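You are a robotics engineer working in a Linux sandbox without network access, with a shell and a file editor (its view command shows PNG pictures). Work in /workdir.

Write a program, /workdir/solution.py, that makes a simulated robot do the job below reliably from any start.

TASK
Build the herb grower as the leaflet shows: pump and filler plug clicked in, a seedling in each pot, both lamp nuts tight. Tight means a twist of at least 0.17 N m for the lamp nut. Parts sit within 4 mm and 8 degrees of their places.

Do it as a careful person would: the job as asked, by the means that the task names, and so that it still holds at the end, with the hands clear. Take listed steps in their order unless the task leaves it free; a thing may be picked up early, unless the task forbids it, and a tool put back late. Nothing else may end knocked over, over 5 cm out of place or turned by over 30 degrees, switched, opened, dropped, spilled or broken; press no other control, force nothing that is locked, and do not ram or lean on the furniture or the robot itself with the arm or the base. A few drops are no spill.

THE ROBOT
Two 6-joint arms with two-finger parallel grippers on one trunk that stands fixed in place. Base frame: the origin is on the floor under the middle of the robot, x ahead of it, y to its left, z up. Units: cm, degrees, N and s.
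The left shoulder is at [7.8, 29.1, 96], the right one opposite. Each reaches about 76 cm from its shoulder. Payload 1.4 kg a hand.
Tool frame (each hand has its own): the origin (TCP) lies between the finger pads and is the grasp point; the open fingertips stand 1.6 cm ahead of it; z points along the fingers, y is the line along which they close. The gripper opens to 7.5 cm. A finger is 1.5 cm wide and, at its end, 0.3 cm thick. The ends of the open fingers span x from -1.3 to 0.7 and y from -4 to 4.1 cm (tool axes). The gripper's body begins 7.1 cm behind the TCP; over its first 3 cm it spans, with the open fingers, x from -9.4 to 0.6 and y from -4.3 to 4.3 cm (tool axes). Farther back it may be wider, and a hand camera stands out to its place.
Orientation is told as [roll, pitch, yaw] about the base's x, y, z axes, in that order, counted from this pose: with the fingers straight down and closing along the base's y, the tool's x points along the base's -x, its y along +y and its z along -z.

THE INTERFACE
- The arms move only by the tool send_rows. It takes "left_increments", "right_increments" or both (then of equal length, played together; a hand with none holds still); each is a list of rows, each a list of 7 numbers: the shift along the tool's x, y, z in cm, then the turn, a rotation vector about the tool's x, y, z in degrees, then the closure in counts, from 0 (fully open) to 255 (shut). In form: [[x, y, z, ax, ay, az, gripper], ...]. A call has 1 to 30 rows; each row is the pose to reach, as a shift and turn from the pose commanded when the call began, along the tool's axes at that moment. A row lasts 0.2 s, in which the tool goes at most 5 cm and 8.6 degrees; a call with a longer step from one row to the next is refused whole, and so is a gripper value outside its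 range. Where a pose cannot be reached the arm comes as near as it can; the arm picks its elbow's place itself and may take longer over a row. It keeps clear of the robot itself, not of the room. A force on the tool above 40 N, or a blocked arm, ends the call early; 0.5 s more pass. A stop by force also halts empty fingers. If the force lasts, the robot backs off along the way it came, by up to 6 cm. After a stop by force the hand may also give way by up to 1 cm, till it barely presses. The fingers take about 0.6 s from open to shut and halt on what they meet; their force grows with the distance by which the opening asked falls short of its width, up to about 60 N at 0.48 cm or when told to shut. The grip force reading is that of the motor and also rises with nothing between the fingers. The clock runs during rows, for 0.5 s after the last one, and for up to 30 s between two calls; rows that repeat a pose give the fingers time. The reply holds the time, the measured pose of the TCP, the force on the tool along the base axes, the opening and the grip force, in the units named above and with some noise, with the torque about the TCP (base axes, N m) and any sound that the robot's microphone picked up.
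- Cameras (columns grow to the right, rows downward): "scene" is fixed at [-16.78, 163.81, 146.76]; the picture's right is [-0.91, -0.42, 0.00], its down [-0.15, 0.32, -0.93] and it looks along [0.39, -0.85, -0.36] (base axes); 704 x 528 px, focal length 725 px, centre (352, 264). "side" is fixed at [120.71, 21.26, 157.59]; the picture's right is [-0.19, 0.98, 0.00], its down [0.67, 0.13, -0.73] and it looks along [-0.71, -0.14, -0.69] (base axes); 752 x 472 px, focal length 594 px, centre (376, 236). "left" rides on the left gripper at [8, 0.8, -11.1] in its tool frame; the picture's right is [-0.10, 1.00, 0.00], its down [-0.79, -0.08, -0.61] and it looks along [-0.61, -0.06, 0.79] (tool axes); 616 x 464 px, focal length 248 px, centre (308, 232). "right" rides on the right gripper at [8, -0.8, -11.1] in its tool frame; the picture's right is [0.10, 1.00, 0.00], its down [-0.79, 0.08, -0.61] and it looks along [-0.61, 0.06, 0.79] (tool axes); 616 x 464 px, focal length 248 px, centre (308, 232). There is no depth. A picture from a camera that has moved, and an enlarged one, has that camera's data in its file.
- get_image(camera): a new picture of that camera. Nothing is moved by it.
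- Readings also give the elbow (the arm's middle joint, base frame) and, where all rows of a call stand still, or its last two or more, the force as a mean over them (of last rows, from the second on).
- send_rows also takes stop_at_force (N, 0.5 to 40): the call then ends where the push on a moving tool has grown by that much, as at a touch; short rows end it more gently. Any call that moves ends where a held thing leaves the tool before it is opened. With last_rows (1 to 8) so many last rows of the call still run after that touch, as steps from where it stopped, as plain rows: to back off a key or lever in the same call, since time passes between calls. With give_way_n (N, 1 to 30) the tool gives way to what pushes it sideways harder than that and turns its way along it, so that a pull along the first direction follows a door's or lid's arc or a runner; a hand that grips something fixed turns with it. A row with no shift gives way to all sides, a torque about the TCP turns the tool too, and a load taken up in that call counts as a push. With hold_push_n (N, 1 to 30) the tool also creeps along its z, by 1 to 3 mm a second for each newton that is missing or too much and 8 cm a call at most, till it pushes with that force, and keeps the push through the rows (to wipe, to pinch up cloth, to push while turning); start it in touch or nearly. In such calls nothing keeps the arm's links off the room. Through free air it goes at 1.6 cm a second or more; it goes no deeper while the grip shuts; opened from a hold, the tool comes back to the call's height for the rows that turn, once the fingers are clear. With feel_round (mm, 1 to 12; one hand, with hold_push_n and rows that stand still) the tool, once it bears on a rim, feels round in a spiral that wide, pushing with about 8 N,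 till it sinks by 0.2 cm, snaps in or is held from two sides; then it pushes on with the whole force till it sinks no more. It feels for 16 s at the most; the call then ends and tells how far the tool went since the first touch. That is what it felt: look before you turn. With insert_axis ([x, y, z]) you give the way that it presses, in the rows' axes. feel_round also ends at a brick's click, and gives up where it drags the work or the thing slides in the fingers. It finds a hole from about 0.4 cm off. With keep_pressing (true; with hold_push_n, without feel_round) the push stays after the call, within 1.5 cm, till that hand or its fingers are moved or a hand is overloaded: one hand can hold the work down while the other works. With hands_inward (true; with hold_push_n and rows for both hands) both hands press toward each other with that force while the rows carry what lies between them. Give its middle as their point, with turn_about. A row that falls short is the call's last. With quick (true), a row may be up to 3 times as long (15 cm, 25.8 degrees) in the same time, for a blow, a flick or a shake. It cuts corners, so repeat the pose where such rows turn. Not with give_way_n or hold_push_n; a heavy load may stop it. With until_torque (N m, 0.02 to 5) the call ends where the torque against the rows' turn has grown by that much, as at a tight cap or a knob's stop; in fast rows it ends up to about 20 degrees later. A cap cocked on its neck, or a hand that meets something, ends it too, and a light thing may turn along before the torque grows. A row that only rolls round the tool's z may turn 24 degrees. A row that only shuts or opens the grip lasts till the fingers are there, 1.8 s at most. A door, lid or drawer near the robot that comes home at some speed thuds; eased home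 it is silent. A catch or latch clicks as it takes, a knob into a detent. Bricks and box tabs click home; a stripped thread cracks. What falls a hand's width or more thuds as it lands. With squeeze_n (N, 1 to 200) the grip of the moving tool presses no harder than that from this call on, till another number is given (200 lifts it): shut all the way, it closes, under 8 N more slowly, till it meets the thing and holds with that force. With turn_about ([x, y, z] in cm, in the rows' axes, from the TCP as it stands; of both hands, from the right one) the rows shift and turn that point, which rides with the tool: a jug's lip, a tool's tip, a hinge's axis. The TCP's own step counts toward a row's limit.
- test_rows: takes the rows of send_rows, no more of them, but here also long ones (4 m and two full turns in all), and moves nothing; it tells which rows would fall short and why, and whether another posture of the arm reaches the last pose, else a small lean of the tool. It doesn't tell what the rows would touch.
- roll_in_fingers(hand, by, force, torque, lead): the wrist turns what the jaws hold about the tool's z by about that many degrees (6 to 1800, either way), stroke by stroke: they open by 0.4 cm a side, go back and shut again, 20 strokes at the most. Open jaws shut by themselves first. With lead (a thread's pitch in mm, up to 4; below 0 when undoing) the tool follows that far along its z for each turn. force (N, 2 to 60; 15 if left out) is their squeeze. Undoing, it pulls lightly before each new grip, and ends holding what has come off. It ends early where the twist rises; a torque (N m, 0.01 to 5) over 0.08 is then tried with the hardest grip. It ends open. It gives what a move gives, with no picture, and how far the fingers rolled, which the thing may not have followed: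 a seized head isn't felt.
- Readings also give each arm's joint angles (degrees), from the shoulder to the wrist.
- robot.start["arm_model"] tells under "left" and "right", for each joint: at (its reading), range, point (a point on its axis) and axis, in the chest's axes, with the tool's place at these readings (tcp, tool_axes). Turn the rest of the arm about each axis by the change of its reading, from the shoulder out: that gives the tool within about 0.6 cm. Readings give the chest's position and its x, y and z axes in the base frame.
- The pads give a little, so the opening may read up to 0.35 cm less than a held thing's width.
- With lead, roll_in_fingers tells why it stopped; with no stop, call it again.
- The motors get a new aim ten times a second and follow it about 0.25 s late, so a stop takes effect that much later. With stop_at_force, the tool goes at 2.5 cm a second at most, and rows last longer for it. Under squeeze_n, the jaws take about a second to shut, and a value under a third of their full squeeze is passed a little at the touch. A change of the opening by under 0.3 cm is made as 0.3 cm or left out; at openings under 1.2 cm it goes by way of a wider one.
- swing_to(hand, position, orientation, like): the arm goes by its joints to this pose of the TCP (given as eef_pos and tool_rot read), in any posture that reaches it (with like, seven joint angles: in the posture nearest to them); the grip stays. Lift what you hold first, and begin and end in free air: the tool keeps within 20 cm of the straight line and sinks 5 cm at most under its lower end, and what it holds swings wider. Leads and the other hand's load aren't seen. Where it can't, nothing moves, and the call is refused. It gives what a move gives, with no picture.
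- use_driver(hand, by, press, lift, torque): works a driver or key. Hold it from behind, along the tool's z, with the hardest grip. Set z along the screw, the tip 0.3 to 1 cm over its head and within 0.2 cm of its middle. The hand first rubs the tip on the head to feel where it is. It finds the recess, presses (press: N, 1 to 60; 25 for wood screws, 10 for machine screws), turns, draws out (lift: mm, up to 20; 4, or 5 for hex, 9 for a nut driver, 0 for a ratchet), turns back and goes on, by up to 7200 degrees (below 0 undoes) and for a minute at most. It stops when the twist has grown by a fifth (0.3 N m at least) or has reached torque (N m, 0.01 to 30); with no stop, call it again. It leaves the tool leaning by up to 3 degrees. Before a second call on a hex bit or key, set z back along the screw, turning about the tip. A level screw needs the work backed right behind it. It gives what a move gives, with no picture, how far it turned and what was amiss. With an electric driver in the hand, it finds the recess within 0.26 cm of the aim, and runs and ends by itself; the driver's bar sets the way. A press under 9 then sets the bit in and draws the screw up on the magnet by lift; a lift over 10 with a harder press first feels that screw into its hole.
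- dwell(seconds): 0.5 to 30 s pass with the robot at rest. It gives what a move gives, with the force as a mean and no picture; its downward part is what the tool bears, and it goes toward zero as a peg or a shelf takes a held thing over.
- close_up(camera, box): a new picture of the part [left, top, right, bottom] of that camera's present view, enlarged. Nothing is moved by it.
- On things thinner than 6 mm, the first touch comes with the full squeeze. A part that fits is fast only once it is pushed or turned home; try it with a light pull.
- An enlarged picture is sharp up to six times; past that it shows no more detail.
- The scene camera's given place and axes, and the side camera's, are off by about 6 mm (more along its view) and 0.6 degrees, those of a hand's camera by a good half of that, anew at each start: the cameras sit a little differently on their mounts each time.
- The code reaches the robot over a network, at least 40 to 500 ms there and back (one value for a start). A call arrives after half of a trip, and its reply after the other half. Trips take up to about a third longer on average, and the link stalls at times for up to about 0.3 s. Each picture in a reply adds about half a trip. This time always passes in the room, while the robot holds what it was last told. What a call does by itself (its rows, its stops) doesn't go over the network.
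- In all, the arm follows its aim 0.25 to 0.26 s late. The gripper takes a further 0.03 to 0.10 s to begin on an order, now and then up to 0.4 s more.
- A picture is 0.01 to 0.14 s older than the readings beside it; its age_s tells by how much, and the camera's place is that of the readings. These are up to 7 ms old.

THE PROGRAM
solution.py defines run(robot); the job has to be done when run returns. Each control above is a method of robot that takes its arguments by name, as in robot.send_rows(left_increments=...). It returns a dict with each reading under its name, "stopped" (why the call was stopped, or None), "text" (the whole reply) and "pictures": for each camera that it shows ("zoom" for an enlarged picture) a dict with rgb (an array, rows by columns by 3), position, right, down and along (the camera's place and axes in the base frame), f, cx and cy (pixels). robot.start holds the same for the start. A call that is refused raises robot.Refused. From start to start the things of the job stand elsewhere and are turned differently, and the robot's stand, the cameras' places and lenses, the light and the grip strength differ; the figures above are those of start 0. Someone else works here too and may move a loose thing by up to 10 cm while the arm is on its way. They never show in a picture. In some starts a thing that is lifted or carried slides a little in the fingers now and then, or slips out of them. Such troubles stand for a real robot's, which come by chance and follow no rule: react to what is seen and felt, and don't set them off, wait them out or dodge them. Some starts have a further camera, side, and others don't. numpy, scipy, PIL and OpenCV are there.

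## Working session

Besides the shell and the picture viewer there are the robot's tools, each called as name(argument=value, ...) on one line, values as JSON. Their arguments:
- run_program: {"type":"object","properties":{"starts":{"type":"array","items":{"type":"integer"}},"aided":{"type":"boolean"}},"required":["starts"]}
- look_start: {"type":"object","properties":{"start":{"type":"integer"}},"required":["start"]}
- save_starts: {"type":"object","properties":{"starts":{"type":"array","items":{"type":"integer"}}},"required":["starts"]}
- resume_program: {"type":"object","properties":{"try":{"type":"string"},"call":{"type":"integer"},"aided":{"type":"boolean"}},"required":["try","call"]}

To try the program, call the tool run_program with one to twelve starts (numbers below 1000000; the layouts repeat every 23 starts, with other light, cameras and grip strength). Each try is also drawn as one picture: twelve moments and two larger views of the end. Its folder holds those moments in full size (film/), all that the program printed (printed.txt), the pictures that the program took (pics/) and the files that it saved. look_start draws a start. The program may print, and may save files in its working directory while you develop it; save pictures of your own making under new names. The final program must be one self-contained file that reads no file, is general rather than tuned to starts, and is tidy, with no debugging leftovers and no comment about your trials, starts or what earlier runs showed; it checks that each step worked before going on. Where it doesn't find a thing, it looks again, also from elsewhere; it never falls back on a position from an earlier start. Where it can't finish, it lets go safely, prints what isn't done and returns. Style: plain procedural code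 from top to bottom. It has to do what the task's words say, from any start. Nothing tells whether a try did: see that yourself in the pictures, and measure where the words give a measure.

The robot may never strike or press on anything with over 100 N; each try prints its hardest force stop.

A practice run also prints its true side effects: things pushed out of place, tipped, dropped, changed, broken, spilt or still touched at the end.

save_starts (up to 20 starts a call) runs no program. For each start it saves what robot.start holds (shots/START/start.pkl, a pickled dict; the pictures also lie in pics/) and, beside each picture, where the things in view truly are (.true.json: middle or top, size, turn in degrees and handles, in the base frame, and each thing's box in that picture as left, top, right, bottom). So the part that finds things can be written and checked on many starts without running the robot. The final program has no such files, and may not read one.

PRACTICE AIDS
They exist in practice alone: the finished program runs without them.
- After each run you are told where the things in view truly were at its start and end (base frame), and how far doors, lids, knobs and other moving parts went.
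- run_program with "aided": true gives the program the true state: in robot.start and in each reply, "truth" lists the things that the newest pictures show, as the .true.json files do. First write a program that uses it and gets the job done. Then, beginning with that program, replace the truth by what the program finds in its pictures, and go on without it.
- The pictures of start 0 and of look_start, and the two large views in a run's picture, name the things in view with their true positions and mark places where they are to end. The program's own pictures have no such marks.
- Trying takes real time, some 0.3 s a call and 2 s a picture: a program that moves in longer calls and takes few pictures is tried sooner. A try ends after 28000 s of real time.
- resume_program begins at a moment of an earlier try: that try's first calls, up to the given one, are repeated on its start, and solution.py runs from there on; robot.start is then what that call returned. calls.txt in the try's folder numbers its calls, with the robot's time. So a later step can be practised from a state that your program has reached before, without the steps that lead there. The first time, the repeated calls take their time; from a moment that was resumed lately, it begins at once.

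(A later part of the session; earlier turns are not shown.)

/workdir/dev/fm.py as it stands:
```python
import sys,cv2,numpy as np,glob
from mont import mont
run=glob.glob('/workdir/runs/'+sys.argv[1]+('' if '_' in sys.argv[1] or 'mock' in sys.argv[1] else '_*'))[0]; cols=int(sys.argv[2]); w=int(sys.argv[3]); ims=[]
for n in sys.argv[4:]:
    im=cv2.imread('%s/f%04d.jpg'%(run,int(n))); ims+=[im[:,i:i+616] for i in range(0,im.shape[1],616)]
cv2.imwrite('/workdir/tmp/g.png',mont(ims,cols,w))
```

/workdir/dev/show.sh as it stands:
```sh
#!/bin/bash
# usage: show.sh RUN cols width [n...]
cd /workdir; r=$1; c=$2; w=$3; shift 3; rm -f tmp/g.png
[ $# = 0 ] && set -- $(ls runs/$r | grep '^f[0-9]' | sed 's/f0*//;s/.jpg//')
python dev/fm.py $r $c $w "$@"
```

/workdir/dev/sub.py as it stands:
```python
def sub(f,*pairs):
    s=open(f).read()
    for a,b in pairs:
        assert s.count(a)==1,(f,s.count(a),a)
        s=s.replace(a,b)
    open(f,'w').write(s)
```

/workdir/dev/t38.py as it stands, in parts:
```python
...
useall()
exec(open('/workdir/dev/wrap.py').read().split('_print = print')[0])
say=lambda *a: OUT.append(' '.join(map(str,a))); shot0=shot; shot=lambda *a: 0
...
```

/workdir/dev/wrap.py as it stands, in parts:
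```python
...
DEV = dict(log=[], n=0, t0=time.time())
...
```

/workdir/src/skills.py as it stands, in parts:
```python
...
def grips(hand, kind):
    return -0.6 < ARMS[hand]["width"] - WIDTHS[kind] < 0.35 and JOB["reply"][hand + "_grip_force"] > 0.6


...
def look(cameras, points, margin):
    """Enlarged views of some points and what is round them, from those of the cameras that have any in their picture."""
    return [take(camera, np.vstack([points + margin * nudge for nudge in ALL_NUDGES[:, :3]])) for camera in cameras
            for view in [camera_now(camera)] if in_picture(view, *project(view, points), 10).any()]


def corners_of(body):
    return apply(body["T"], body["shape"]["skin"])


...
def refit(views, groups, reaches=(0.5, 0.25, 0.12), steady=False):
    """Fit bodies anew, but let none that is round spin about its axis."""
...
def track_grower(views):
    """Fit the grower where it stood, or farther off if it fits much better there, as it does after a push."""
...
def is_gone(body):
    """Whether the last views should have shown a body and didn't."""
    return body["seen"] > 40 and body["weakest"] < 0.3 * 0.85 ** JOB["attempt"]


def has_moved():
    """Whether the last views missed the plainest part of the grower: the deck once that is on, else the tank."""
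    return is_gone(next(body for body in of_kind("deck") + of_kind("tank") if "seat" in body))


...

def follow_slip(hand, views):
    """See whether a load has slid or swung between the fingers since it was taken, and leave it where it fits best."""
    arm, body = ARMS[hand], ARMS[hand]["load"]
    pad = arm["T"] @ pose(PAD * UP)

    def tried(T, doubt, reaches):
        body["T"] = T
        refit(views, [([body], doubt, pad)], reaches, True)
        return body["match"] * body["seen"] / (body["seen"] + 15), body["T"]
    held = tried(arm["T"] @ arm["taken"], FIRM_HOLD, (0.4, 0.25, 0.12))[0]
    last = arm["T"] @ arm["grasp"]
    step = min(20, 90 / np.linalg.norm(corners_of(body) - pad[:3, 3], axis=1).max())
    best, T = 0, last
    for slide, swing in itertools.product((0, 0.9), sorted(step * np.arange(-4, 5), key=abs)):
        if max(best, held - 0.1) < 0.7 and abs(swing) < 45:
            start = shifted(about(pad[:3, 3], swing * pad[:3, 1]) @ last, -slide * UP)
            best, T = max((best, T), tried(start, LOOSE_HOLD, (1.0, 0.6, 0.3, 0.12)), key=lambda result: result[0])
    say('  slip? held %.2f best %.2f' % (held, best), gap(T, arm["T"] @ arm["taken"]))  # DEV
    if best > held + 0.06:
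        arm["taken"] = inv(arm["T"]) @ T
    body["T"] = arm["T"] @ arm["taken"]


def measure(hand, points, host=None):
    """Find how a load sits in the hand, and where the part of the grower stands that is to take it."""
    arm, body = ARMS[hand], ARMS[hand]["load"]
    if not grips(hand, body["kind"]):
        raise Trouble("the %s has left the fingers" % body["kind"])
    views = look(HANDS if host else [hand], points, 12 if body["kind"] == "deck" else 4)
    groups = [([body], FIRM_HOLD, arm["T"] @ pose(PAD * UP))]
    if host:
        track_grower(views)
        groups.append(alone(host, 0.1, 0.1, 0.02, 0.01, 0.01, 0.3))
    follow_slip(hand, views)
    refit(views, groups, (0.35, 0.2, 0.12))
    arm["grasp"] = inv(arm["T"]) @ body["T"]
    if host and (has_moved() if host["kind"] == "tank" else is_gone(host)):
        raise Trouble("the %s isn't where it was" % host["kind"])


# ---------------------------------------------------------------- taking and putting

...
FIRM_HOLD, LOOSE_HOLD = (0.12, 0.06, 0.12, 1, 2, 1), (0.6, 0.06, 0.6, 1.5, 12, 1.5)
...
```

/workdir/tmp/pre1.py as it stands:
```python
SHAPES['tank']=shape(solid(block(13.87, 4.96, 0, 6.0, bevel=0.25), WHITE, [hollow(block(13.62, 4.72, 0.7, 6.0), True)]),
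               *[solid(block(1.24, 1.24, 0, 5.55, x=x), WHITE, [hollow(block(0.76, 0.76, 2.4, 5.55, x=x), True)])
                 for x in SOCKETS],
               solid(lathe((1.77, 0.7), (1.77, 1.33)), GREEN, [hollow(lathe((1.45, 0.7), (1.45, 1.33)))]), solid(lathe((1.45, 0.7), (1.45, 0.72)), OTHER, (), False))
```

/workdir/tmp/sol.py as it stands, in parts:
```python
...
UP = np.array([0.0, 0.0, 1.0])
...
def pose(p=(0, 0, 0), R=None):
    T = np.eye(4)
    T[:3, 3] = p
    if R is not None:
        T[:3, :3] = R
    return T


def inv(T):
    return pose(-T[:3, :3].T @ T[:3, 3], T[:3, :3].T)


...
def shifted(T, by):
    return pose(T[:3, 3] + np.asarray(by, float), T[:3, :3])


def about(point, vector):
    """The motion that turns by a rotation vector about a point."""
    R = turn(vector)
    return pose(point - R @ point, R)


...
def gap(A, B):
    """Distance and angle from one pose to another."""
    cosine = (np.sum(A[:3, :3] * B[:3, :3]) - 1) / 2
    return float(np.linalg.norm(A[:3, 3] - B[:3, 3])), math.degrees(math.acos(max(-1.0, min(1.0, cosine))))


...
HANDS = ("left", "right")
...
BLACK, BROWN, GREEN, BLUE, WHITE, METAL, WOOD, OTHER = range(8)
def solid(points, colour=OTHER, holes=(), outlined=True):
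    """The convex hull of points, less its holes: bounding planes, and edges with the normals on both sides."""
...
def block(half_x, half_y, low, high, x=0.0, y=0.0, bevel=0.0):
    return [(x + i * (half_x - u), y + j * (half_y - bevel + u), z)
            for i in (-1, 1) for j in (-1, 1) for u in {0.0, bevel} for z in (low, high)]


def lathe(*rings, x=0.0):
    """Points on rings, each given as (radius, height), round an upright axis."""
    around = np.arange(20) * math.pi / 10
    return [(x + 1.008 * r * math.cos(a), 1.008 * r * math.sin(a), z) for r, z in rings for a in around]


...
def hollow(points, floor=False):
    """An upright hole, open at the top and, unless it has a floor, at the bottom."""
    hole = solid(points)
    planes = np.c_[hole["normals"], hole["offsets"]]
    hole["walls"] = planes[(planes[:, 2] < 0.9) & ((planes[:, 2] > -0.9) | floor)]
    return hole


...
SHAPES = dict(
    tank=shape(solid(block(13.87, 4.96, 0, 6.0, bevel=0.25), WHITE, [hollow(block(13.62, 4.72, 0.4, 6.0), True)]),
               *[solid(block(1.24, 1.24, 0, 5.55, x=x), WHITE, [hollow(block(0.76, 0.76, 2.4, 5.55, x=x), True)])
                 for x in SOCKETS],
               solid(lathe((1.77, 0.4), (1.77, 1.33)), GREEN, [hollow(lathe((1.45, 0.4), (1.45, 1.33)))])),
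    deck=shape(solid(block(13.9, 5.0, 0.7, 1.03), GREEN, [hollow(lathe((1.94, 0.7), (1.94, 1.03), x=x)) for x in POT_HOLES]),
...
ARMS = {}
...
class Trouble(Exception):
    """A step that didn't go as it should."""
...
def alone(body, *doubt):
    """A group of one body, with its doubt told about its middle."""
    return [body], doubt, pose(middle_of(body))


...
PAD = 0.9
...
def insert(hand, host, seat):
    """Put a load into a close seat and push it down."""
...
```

```bash
cd /workdir && export OMP_NUM_THREADS=1; cp tmp/pre1.py tmp/pre2.py; cat >> tmp/pre2.py <<'E'
def follow_slip(hand,views): ARMS[hand]['load']['T']=ARMS[hand]['T']@ARMS[hand]['taken']
def shot(v,l):
    os.makedirs('/workdir/runs/x'+run,exist_ok=True); os.chdir('/workdir/runs/x'+run); shot0(v,l)
E
PRE=tmp/pre2.py python dev/t38.py pump runs/050_start{41,23,26,24}; dev/show.sh x050_start41 2 700 114; cp tmp/g.png tmp/g1.png;  dev/show.sh x050_start26 2 700 124 129; python -c "
import cv2,numpy as np
cv2.imwrite('tmp/g.png',np.vstack([cv2.imread('tmp/g1.png'),cv2.imread('tmp/g.png')]))"
```

```text
start41 109   refit pump n192 m0.96 w0.95 err [ 0.02  0.08 -0.16] tilt 0.4/0 | tank n966 m0.90 w0.89 err [ 0.    0.01 -0.15] tilt 0.0/0 |
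start41 114   refit pump n289 m0.76 w0.70 err [-0.04 -0.11 -0.19] tilt 1.1/0 | tank n315 m0.90 w0.82 err [-0.01 -0.14 -0.13] tilt 0.0/0 |
start41 117   refit pump n272 m0.73 w0.63 err [-0.02 -0.12 -0.18] tilt 6.2/7 | tank n270 m0.93 w0.86 err [-0.   -0.08 -0.12] tilt 0.0/0 |
start41 120   refit pump n243 m0.79 w0.61 err [-0.05 -0.1  -0.19] tilt 13.8/14 | tank n332 m0.96 w0.91 err [-0.01 -0.11 -0.09] tilt 0.0/0 |
start41 133   refit pump n270 m0.80 w0.74 err [-0.05 -0.07 -0.2 ] tilt 5.2/6 | tank n274 m0.88 w0.82 err [-0.07 -0.13 -0.08] tilt 0.0/0 |
start41 136   refit pump n277 m0.74 w0.73 err [ 0.02 -0.13 -0.16] tilt 7.6/8 | tank n267 m0.91 w0.85 err [-0.04 -0.12 -0.07] tilt 0.0/0 |
start41 139   refit pump n223 m0.88 w0.85 err [-0.04 -0.02 -0.13] tilt 18.2/18 | tank n355 m0.93 w0.90 err [-0.03 -0.07 -0.07] tilt 0.0/0 |
start23 107   refit pump n202 m0.96 w0.94 err [-0.    0.14 -0.02] tilt 1.2/0 | tank n994 m0.91 w0.92 err [ 0.01  0.13 -0.03] tilt 0.0/0 |
start23 112   refit pump n287 m0.74 w0.51 err [-0.11 -0.06  0.02] tilt 1.5/1 | tank n317 m0.86 w0.76 err [-0.02 -0.06 -0.02] tilt 0.0/0 |
start23 115   refit pump n280 m0.73 w0.54 err [-0.06 -0.05 -0.1 ] tilt 5.5/6 | tank n273 m0.90 w0.79 err [-0.03 -0.01 -0.  ] tilt 0.0/0 |
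start23 118   refit pump n280 m0.73 w0.72 err [-0.01 -0.03 -0.05] tilt 10.3/11 | tank n304 m0.87 w0.86 err [-0.02  0.    0.02] tilt 0.0/0 |
start26 124   refit pump n176 m0.77 w0.80 err [ 0.08  0.03 -0.05] tilt 0.7/0 | tank n927 m0.87 w0.89 err [ 0.   -0.03 -0.11] tilt 0.0/0 |
start26 129   refit pump n203 m0.78 w0.82 err [ 0.02  0.04 -0.09] tilt 2.3/2 | tank n474 m0.72 w0.76 err [ 0.02 -0.01 -0.09] tilt 0.0/0 |
start24 127   refit pump n201 m0.95 w0.93 err [-0.07 -0.17  0.01] tilt 0.5/0 | tank n961 m0.90 w0.86 err [-0.1  -0.14  0.02] tilt 0.0/0 |
start24 132   refit pump n231 m0.84 w0.80 err [-0.08 -0.21 -0.12] tilt 0.4/0 | tank n309 m0.92 w0.89 err [-0.14 -0.21 -0.02] tilt 0.0/0 |
```

View /workdir/tmp/g.png

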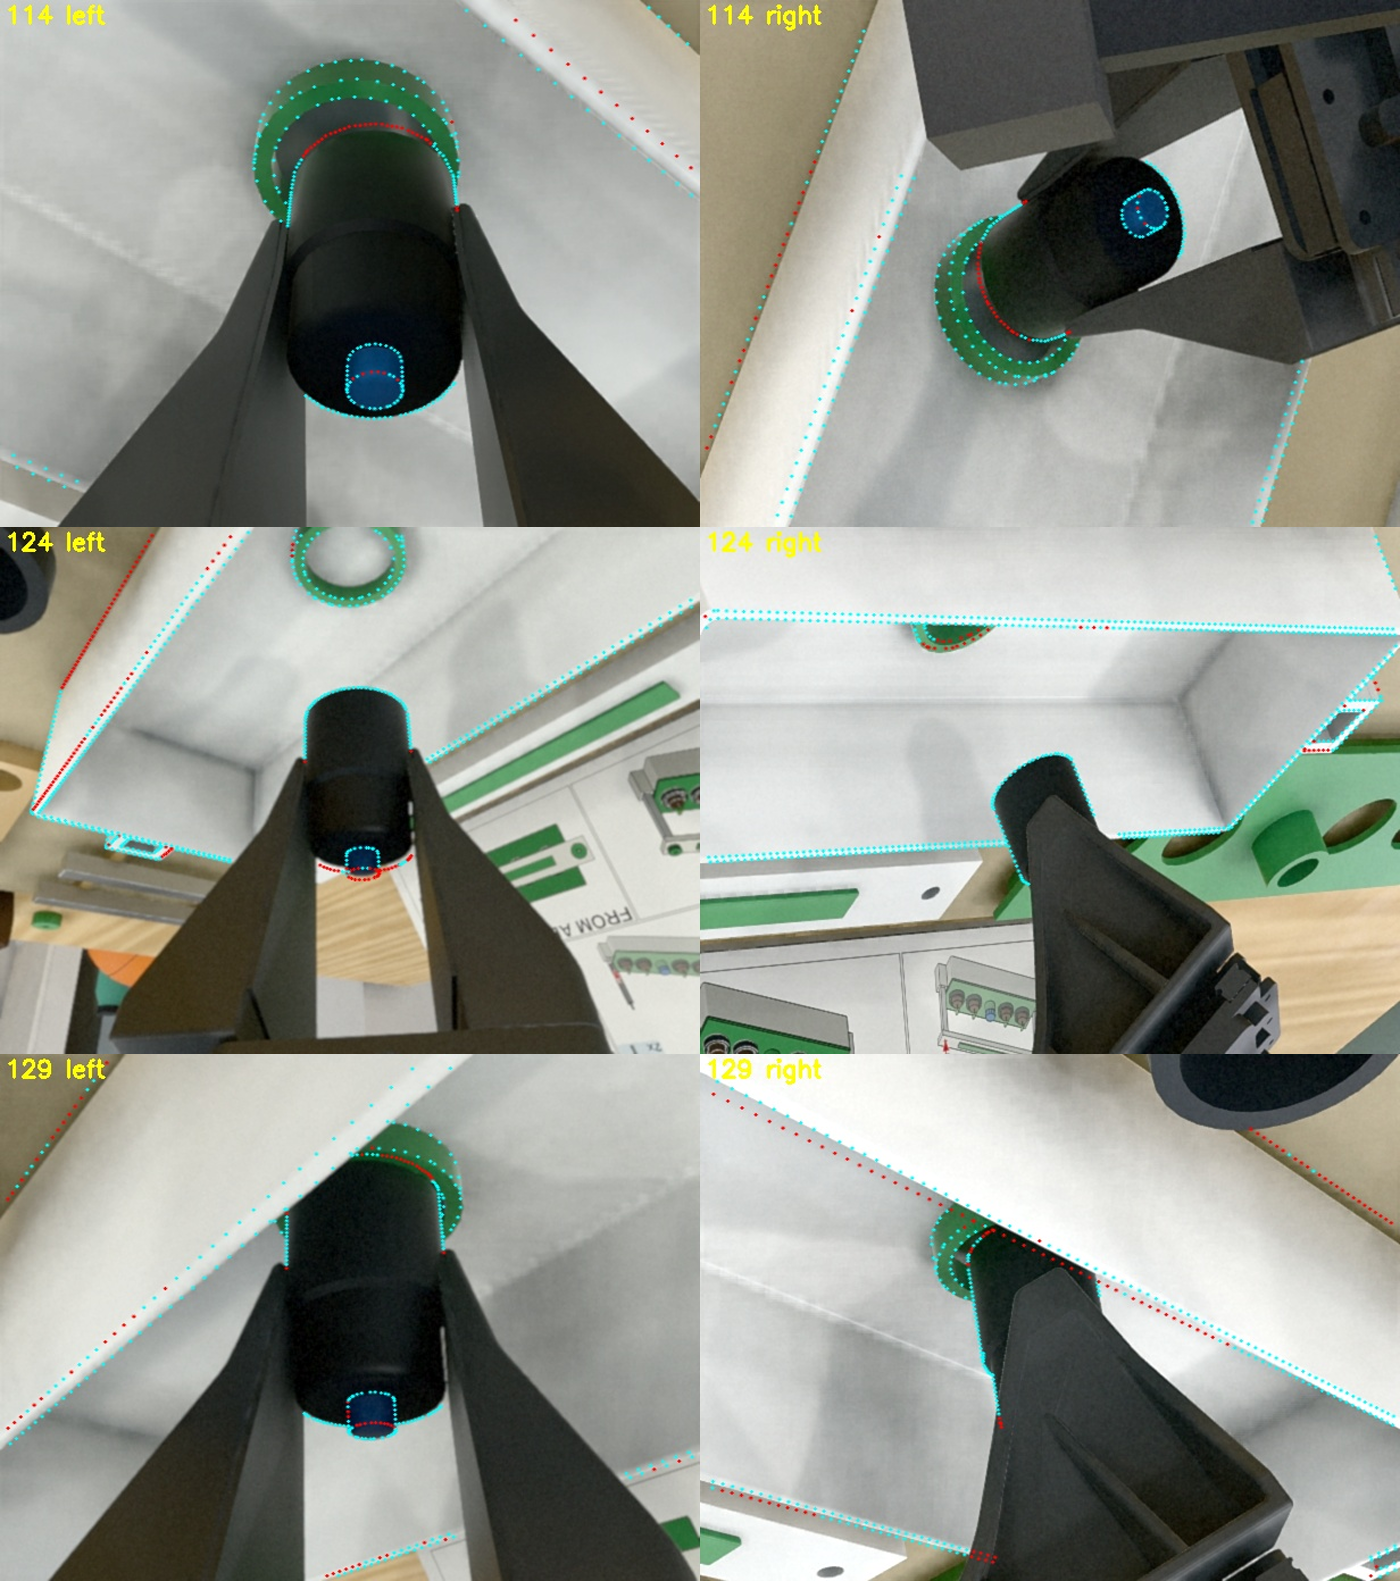

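```bash
cd /workdir && cat dev/sub.py; cat > tmp/p.py <<'E'
import sys; sys.path.insert(0,'/workdir/dev')
from sub import sub
s=open('/workdir/src/skills.py').read()
a=s.index('def follow_slip'); b=s.index('# ---------------------------------------------------------------- taking and putting')
s=s[:a]+'''def follow_slip(hand, views):
    """Try whether a load that was just fitted fits better as slid or swung between the fingers, and leave it so if it does."""
    arm, body = ARMS[hand], ARMS[hand]["load"]
    pad, last = arm["T"] @ pose(PAD * UP), arm["T"] @ arm["grasp"]

    def score():
        return body["match"] * body["seen"] / (body["seen"] + 15)
    step = min(20, 90 / np.linalg.norm(corners_of(body) - pad[:3, 3], axis=1).max())
    best, T, slipped = max(score() + 0.05, 0.4), body["T"], False
    say('  slip? held %.2f' % score())  # DEV
    for slide, swing in itertools.product((0, 0.9), sorted(step * np.arange(-4, 5), key=abs)):
        if best < (0.7 if slipped else 0.85) and abs(swing) < 45:
            body["T"] = shifted(about(pad[:3, 3], swing * pad[:3, 1]) @ last, -slide * UP)
            refit(views, [([body], LOOSE_HOLD, pad)], (1.0, 0.6, 0.3, 0.12), True)
            if score() > best:
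                best, T, slipped = score(), body["T"], True
    if slipped: say('  SLIPPED %.2f' % best, gap(T, arm["T"] @ arm["taken"]))  # DEV
    body["T"] = T
    return slipped


def measure(hand, points, host=None):
    """Find how a load sits in the hand, and where the part of the grower stands that is to take it."""
    arm, body = ARMS[hand], ARMS[hand]["load"]
    if not grips(hand, body["kind"]):
        raise Trouble("the %s has left the fingers" % body["kind"])
    views = look(HANDS if host else [hand], points, 12 if body["kind"] == "deck" else 4)
    groups = [([body], FIRM_HOLD, arm["T"] @ pose(PAD * UP))]
    if host:
        track_grower(views)
        groups.append(alone(host, 0.1, 0.1, 0.02, 0.01, 0.01, 0.3))
    body["T"] = arm["T"] @ arm["taken"]
    refit(views, groups, (0.4, 0.25, 0.12))
    if follow_slip(hand, views):
        refit(views, groups, (0.35, 0.2, 0.12))
        arm["taken"] = inv(arm["T"]) @ body["T"]
    arm["grasp"] = inv(arm["T"]) @ body["T"]
    if host and (has_moved() if host["kind"] == "tank" else is_gone(host) and host["match"] < 0.6):
        raise Trouble("the %s isn't where it was" % host["kind"])


'''+s[b:]
open('/workdir/src/skills.py','w').write(s)
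sub('parts',('hollow(block(13.62, 4.72, 0.4, 6.0), True)','hollow(block(13.62, 4.72, 0.7, 6.0), True)'),
 ('solid(lathe((1.77, 0.4), (1.77, 1.33)), GREEN, [hollow(lathe((1.45, 0.4), (1.45, 1.33)))])),','solid(lathe((1.77, 0.7), (1.77, 1.33)), GREEN, [hollow(lathe((1.45, 0.7), (1.45, 1.33)))]),\n               solid(lathe((1.45, 0.7), (1.45, 0.72)), METAL, (), False)),'))
E
python tmp/p.py; export OMP_NUM_THREADS=1; python dev/t38.py pump runs/050_start{41,23,36,22,24,26} > tmp/a.txt & python dev/t38.py pump runs/050_start{25,29,38,39,40,44} > tmp/b.txt; wait; cat tmp/a.txt tmp/b.txt
```

```text
def sub(f,*pairs):
    s=open(f).read()
    for a,b in pairs:
        assert s.count(a)==1,(f,s.count(a),a)
        s=s.replace(a,b)
    open(f,'w').write(s)
start41 109   refit pump n194 m0.97 w0.95 err [ 0.02  0.09 -0.17] tilt 0.4/0 | tank n970 m0.88 w0.89 err [ 0.01  0.03 -0.15] tilt 0.0/0 |   slip? held 0.90
start41 114   refit pump n284 m0.73 w0.54 err [-0.04 -0.1  -0.18] tilt 1.2/0 | tank n318 m0.82 w0.82 err [ 0.01 -0.11 -0.14] tilt 0.0/0 |   slip? held 0.70
start41 117   refit pump n274 m0.72 w0.44 err [-0.03 -0.12 -0.18] tilt 6.3/7 | tank n276 m0.86 w0.89 err [ 0.01 -0.07 -0.13] tilt 0.0/0 |   slip? held 0.69
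start41 120   refit pump n241 m0.75 w0.49 err [-0.05 -0.1  -0.19] tilt 13.8/14 | tank n336 m0.88 w0.89 err [ 0.01 -0.08 -0.1 ] tilt 0.0/0 |   slip? held 0.70
start41 133   refit pump n271 m0.72 w0.54 err [-0.05 -0.08 -0.2 ] tilt 4.8/6 | tank n276 m0.82 w0.85 err [-0.02 -0.08 -0.09] tilt 0.0/0 |   slip? held 0.68
start41 136   refit pump n282 m0.73 w0.56 err [ 0.02 -0.13 -0.17] tilt 7.6/8 | tank n272 m0.81 w0.84 err [-0.02 -0.1  -0.08] tilt 0.0/0 |   slip? held 0.69
start41 139   refit pump n223 m0.84 w0.69 err [-0.04 -0.02 -0.13] tilt 18.2/18 | tank n360 m0.88 w0.89 err [-0.01 -0.05 -0.08] tilt 0.0/0 |   slip? held 0.79
start23 107   refit pump n197 m0.95 w0.94 err [ 0.    0.14 -0.02] tilt 1.1/0 | tank n994 m0.89 w0.92 err [ 0.01  0.14 -0.03] tilt 0.0/0 |   slip? held 0.88
start23 112   refit pump n285 m0.71 w0.41 err [-0.1  -0.06  0.03] tilt 1.6/1 | tank n322 m0.83 w0.76 err [ 0.02 -0.04 -0.02] tilt 0.0/0 |   slip? held 0.67
start23 115   refit pump n278 m0.72 w0.41 err [-0.06 -0.05 -0.07] tilt 5.4/6 | tank n273 m0.77 w0.77 err [ 0.02  0.03 -0.01] tilt 0.0/0 |   slip? held 0.68
start23 118   refit pump n278 m0.72 w0.58 err [-0.01 -0.03 -0.04] tilt 10.2/11 | tank n306 m0.77 w0.75 err [0.01 0.04 0.  ] tilt 0.0/0 |   slip? held 0.69
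start36 126   refit pump n195 m0.96 w0.90 err [ 0.11  0.07 -0.  ] tilt 0.6/0 | tank n983 m0.82 w0.82 err [ 0.05  0.05 -0.02] tilt 0.0/0 |   slip? held 0.90
start36 131   refit pump n293 m0.78 w0.73 err [-0.    0.01  0.03] tilt 2.6/1 | tank n289 m0.77 w0.74 err [ 0.06  0.07 -0.01] tilt 0.0/0 |   slip? held 0.74   SLIPPED 0.79 (0.20, 3.56)   refit pump n292 m0.80 w0.82 err [ 0.01 -0.04  0.02] tilt
start36 134   refit pump n299 m0.70 w0.82 err [-0.07 -0.09 -0.06] tilt 3.0/2 | tank n290 m0.71 w0.72 err [ 0.03  0.04 -0.  ] tilt 0.0/0 |   slip? held 0.67   SLIPPED 0.74 (0.17, 2.75)   refit pump n300 m0.79 w0.83 err [-0.11 -0.13 -0.03] tilt
start36 137   refit pump n292 m0.65 w0.40 err [-0.12 -0.11 -0.05] tilt 1.9/6 | tank n284 m0.72 w0.70 err [0.02 0.02 0.01] tilt 0.0/0 |   slip? held 0.62   SLIPPED 0.70 (0.39, 4.87)   refit pump n288 m0.74 w0.61 err [-0.02  0.04 -0.14] tilt 5.
start22 124   refit pump n48 m0.98 w0.80 err [ 0.04 -0.07 -0.09] tilt 0.3/0 | tank n609 m0.85 w0.72 err [-0.02 -0.05 -0.09] tilt 0.0/0 |   slip? held 0.75   SLIPPED 0.91 (0.11, 0.55)   refit pump n181 m0.96 w0.94 err [ 0.04 -0.07 -0.11] tilt 
start22 129   refit pump n209 m0.92 w0.85 err [ 0.02 -0.08 -0.17] tilt 1.5/1 | tank n350 m0.65 w0.69 err [ 0.   -0.09 -0.06] tilt 0.0/0 |   slip? held 0.86
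start24 127   refit pump n202 m0.94 w0.92 err [-0.07 -0.17  0.01] tilt 0.3/0 | tank n963 m0.87 w0.85 err [-0.1  -0.13  0.02] tilt 0.0/0 |   slip? held 0.87
start24 132   refit pump n222 m0.78 w0.73 err [-0.07 -0.17 -0.16] tilt 0.3/0 | tank n311 m0.86 w0.83 err [-0.14 -0.17 -0.02] tilt 0.0/0 |   slip? held 0.74
start26 124   refit pump n176 m0.77 w0.79 err [ 0.08  0.03 -0.05] tilt 0.7/0 | tank n927 m0.86 w0.88 err [-0.   -0.03 -0.11] tilt 0.0/0 |   slip? held 0.71
start26 129   refit pump n208 m0.74 w0.69 err [ 0.01  0.05 -0.1 ] tilt 2.4/2 | tank n467 m0.67 w0.76 err [ 0.01 -0.01 -0.09] tilt 0.0/0 |   slip? held 0.69
start25 127   refit pump n167 m0.98 w0.96 err [ 0.1   0.06 -0.12] tilt 0.7/0 | tank n844 m0.94 w0.94 err [ 0.09  0.04 -0.11] tilt 0.0/0 |   slip? held 0.90
start25 132   refit pump n255 m0.84 w0.85 err [ 0.06 -0.   -0.09] tilt 0.7/0 | tank n466 m0.81 w0.72 err [ 0.03 -0.08 -0.05] tilt 0.0/0 |   slip? held 0.79
start25 145   refit pump n256 m0.91 w0.94 err [ 0.02  0.   -0.07] tilt 0.5/0 | tank n443 m0.82 w0.67 err [ 0.01 -0.07 -0.04] tilt 0.0/0 |   slip? held 0.86
start29 129   refit pump n167 m0.93 w0.91 err [-0.02 -0.14  0.06] tilt 0.6/0 | tank n732 m0.82 w0.78 err [-0.08 -0.08  0.05] tilt 0.0/0 |   slip? held 0.85
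start29 134   refit pump n214 m0.94 w0.91 err [-0.03 -0.06 -0.01] tilt 1.3/1 | tank n474 m0.52 w0.59 err [-0.01 -0.04  0.08] tilt 0.0/0 |   slip? held 0.88
start38 126   refit pump n197 m0.89 w0.94 err [-0.03  0.03  0.1 ] tilt 0.2/0 | tank n976 m0.86 w0.86 err [-0.03  0.03  0.04] tilt 0.0/0 |   slip? held 0.83
start38 131   refit pump n206 m0.77 w0.63 err [-0.04 -0.03 -0.08] tilt 0.2/0 | tank n292 m0.79 w0.75 err [ 0.01 -0.01  0.03] tilt 0.0/0 |   slip? held 0.72
start39 126   refit pump n165 m0.96 w0.97 err [-0.02 -0.13 -0.02] tilt 1.3/1 | tank n1149 m0.89 w0.94 err [-0.03 -0.13 -0.03] tilt 0.0/0 |   slip? held 0.88
start39 131   refit pump n211 m0.90 w0.87 err [ 0.   -0.11 -0.08] tilt 0.9/1 | tank n349 m0.60 w0.72 err [-0.02 -0.1  -0.02] tilt 0.0/0 |   slip? held 0.84
start40 131   refit pump n177 m0.97 w0.96 err [-0.02  0.02 -0.09] tilt 0.5/1 | tank n1049 m0.84 w0.82 err [-0.02  0.04 -0.03] tilt 0.0/0 |   slip? held 0.89
start40 136   refit pump n217 m0.78 w0.49 err [-0.03 -0.13 -0.07] tilt 1.7/1 | tank n322 m0.61 w0.57 err [-0.04 -0.15 -0.01] tilt 0.0/0 |   slip? held 0.73
start44 127   refit pump n174 m0.91 w0.84 err [ 0.01  0.1  -0.22] tilt 0.3/1 | tank n1228 m0.64 w0.86 err [-0.01  0.07 -0.1 ] tilt 0.0/0 |   slip? held 0.84
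start44 132   refit pump n250 m0.61 w0.43 err [ 0.07 -0.11 -0.21] tilt 0.6/0 | tank n401 m0.63 w0.61 err [ 0.07  0.05 -0.16] tilt 0.0/0 |   slip? held 0.58   SLIPPED 0.69 (0.21, 1.68)   refit pump n209 m0.77 w0.56 err [ 0.07  0.04 -0.36] tiltTraceback (most recent call last):
  File "/workdir/tmp/p.py", line 48, in <module>
    sub('parts',('hollow(block(13.62, 4.72, 0.4, 6.0), True)','hollow(block(13.62, 4.72, 0.7, 6.0), True)'),
    ~~~^^^^^^^^^^^^^^^^^^^^^^^^^^^^^^^^^^^^^^^^^^^^^^^^^^^^^^^^^^^^^^^^^^^^^^^^^^^^^^^^^^^^^^^^^^^^^^^^^^^^^
     ('solid(lathe((1.77, 0.4), (1.77, 1.33)), GREEN, [hollow(lathe((1.45, 0.4), (1.45, 1.33)))])),','solid(lathe((1.77, 0.7), (1.77, 1.33)), GREEN, [hollow(lathe((1.45, 0.7), (1.45, 1.33)))]),\n               solid(lathe((1.45, 0.7), (1.45, 0.72)), METAL, (), False)),'))
     ^^^^^^^^^^^^^^^^^^^^^^^^^^^^^^^^^^^^^^^^^^^^^^^^^^^^^^^^^^^^^^^^^^^^^^^^^^^^^^^^^^^^^^^^^^^^^^^^^^^^^^^^^^^^^^^^^^^^^^^^^^^^^^^^^^^^^^^^^^^^^^^^^^^^^^^^^^^^^^^^^^^^^^^^^^^^^^^^^^^^^^^^^^^^^^^^^^^^^^^^^^^^^^^^^^^^^^^^^^^^^^^^^^^^^^^^^^^^^^^^^^^^^^^^^^^^^^^^^^^^^^^^^^^
  File "/workdir/dev/sub.py", line 2, in sub
    s=open(f).read()
      ~~~~^^^
FileNotFoundError: [Errno 2] No such file or directory: 'parts'
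```

```bash
cd /workdir && wc -l src/*.py && cat dev/build.sh && cat dev/sub.py && cat src/parts.py
```

```text
   178 src/arms.py
   130 src/calib.py
   190 src/find.py
   123 src/fit.py
   125 src/geo.py
   135 src/ground.py
    44 src/hand.py
   208 src/job.py
   140 src/kin.py
    32 src/parts.py
   325 src/plan.py
   301 src/seat.py
    81 src/see.py
   388 src/skills.py
    19 src/survey.py
  2419 total
#!/bin/bash
# usage: build.sh [dev file replacing job's run]
cd /workdir; : > tmp/sol.py
for f in kin geo hand parts arms see fit calib survey ground find plan skills seat job; do [ -f src/$f.py ] && cat src/$f.py >> tmp/sol.py; done
if [ "$1" = final ]; then grep -v '# DEV$' tmp/sol.py > solution.py; else cat tmp/sol.py "$@" dev/wrap.py > solution.py; fi
python -m py_compile solution.py; wc -l solution.py
def sub(f,*pairs):
    s=open(f).read()
    for a,b in pairs:
        assert s.count(a)==1,(f,s.count(a),a)
        s=s.replace(a,b)
    open(f,'w').write(s)


# ---------------------------------------------------------------- the kit

SOCKETS = (-15.2, 15.2)
POT_HOLES = (-10.6, -5.2, 5.2, 10.6)

SHAPES = dict(
    tank=shape(solid(block(13.87, 4.96, 0, 6.0, bevel=0.25), WHITE, [hollow(block(13.62, 4.72, 0.4, 6.0), True)]),
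               *[solid(block(1.24, 1.24, 0, 5.55, x=x), WHITE, [hollow(block(0.76, 0.76, 2.4, 5.55, x=x), True)])
                 for x in SOCKETS],
               solid(lathe((1.77, 0.4), (1.77, 1.33)), GREEN, [hollow(lathe((1.45, 0.4), (1.45, 1.33)))])),
    deck=shape(solid(block(13.9, 5.0, 0.7, 1.03), GREEN, [hollow(lathe((1.94, 0.7), (1.94, 1.03), x=x)) for x in POT_HOLES]),
               solid(block(13.4, 4.5, 0, 0.7), GREEN, [hollow(block(13.2, 4.3, 0, 0.7))]),
               solid(lathe((1.49, 1.03), (1.49, 3.07)), GREEN, [hollow(lathe((1.0, 1.03), (1.0, 3.07)))])),
    bar=shape(solid(block(16.8, 1.9, 0, 1.28), WHITE, [hollow(lathe((0.41, 0), (0.41, 1.28), x=x)) for x in SOCKETS]),
              solid(block(10.95, 0.78, 1.28, 1.55), GREEN)),
    post=shape(solid(block(0.69, 0.69, 0, 14.95, bevel=0.06), METAL), solid(lathe((0.29, 14.95), (0.29, 17.0), (0.17, 17.15)), METAL)),
    pot=shape(solid(lathe((1.35, 0), (1.83, 3.18)), BLACK, [hollow(lathe((1.2, 0.3), (1.65, 3.18)), True)]),
              solid(lathe((2.29, 3.18), (2.29, 4.28)), BLACK, [hollow(lathe((1.7, 3.18), (1.7, 4.28)))])),
    pump=shape(solid(lathe((1.39, 0), (1.39, 2.4)), BLACK), solid(lathe((1.22, 2.4), (1.22, 3.95)), BLACK),
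               solid(lathe((0.38, 3.95), (0.38, 4.47)), BLUE)),
    seedling=shape(solid(lathe((0.95, 0), (1.47, 2.8), (1.49, 4.8)), BROWN), solid(block(0.1, 0.1, 4.8, 6.7), GREEN, (), False)),
    plug=shape(solid(lathe((0.88, 0), (0.88, 0.6)), BLUE), solid(lathe((1.45, 0.6), (1.45, 1.8)), BLUE)),
    nut=shape(solid(lathe((1.19, 0), (1.24, 0.15), (1.24, 1.05), (1.19, 1.2)), GREEN, [hollow(lathe((0.32, 0), (0.32, 1.2)))])))

COUNTS = dict(tank=1, deck=1, bar=1, post=2, pot=4, pump=1, seedling=4, plug=1, nut=2)

# The tilts at which each part can rest, and the height over the table at which it is looked for.
RESTS = dict(tank=(0,), deck=(0,), bar=(0,), post=(90,), pot=(0, 75, 180), pump=(0, 92), seedling=(0, 80),
             plug=(0, 45, 90, 180), nut=(0, 90))
HEIGHTS = dict(tank=6.3, deck=1.9, bar=2.0, post=2.4, pot=2.8, pump=1.9, seedling=2.0, plug=1.6, nut=1.2)
```

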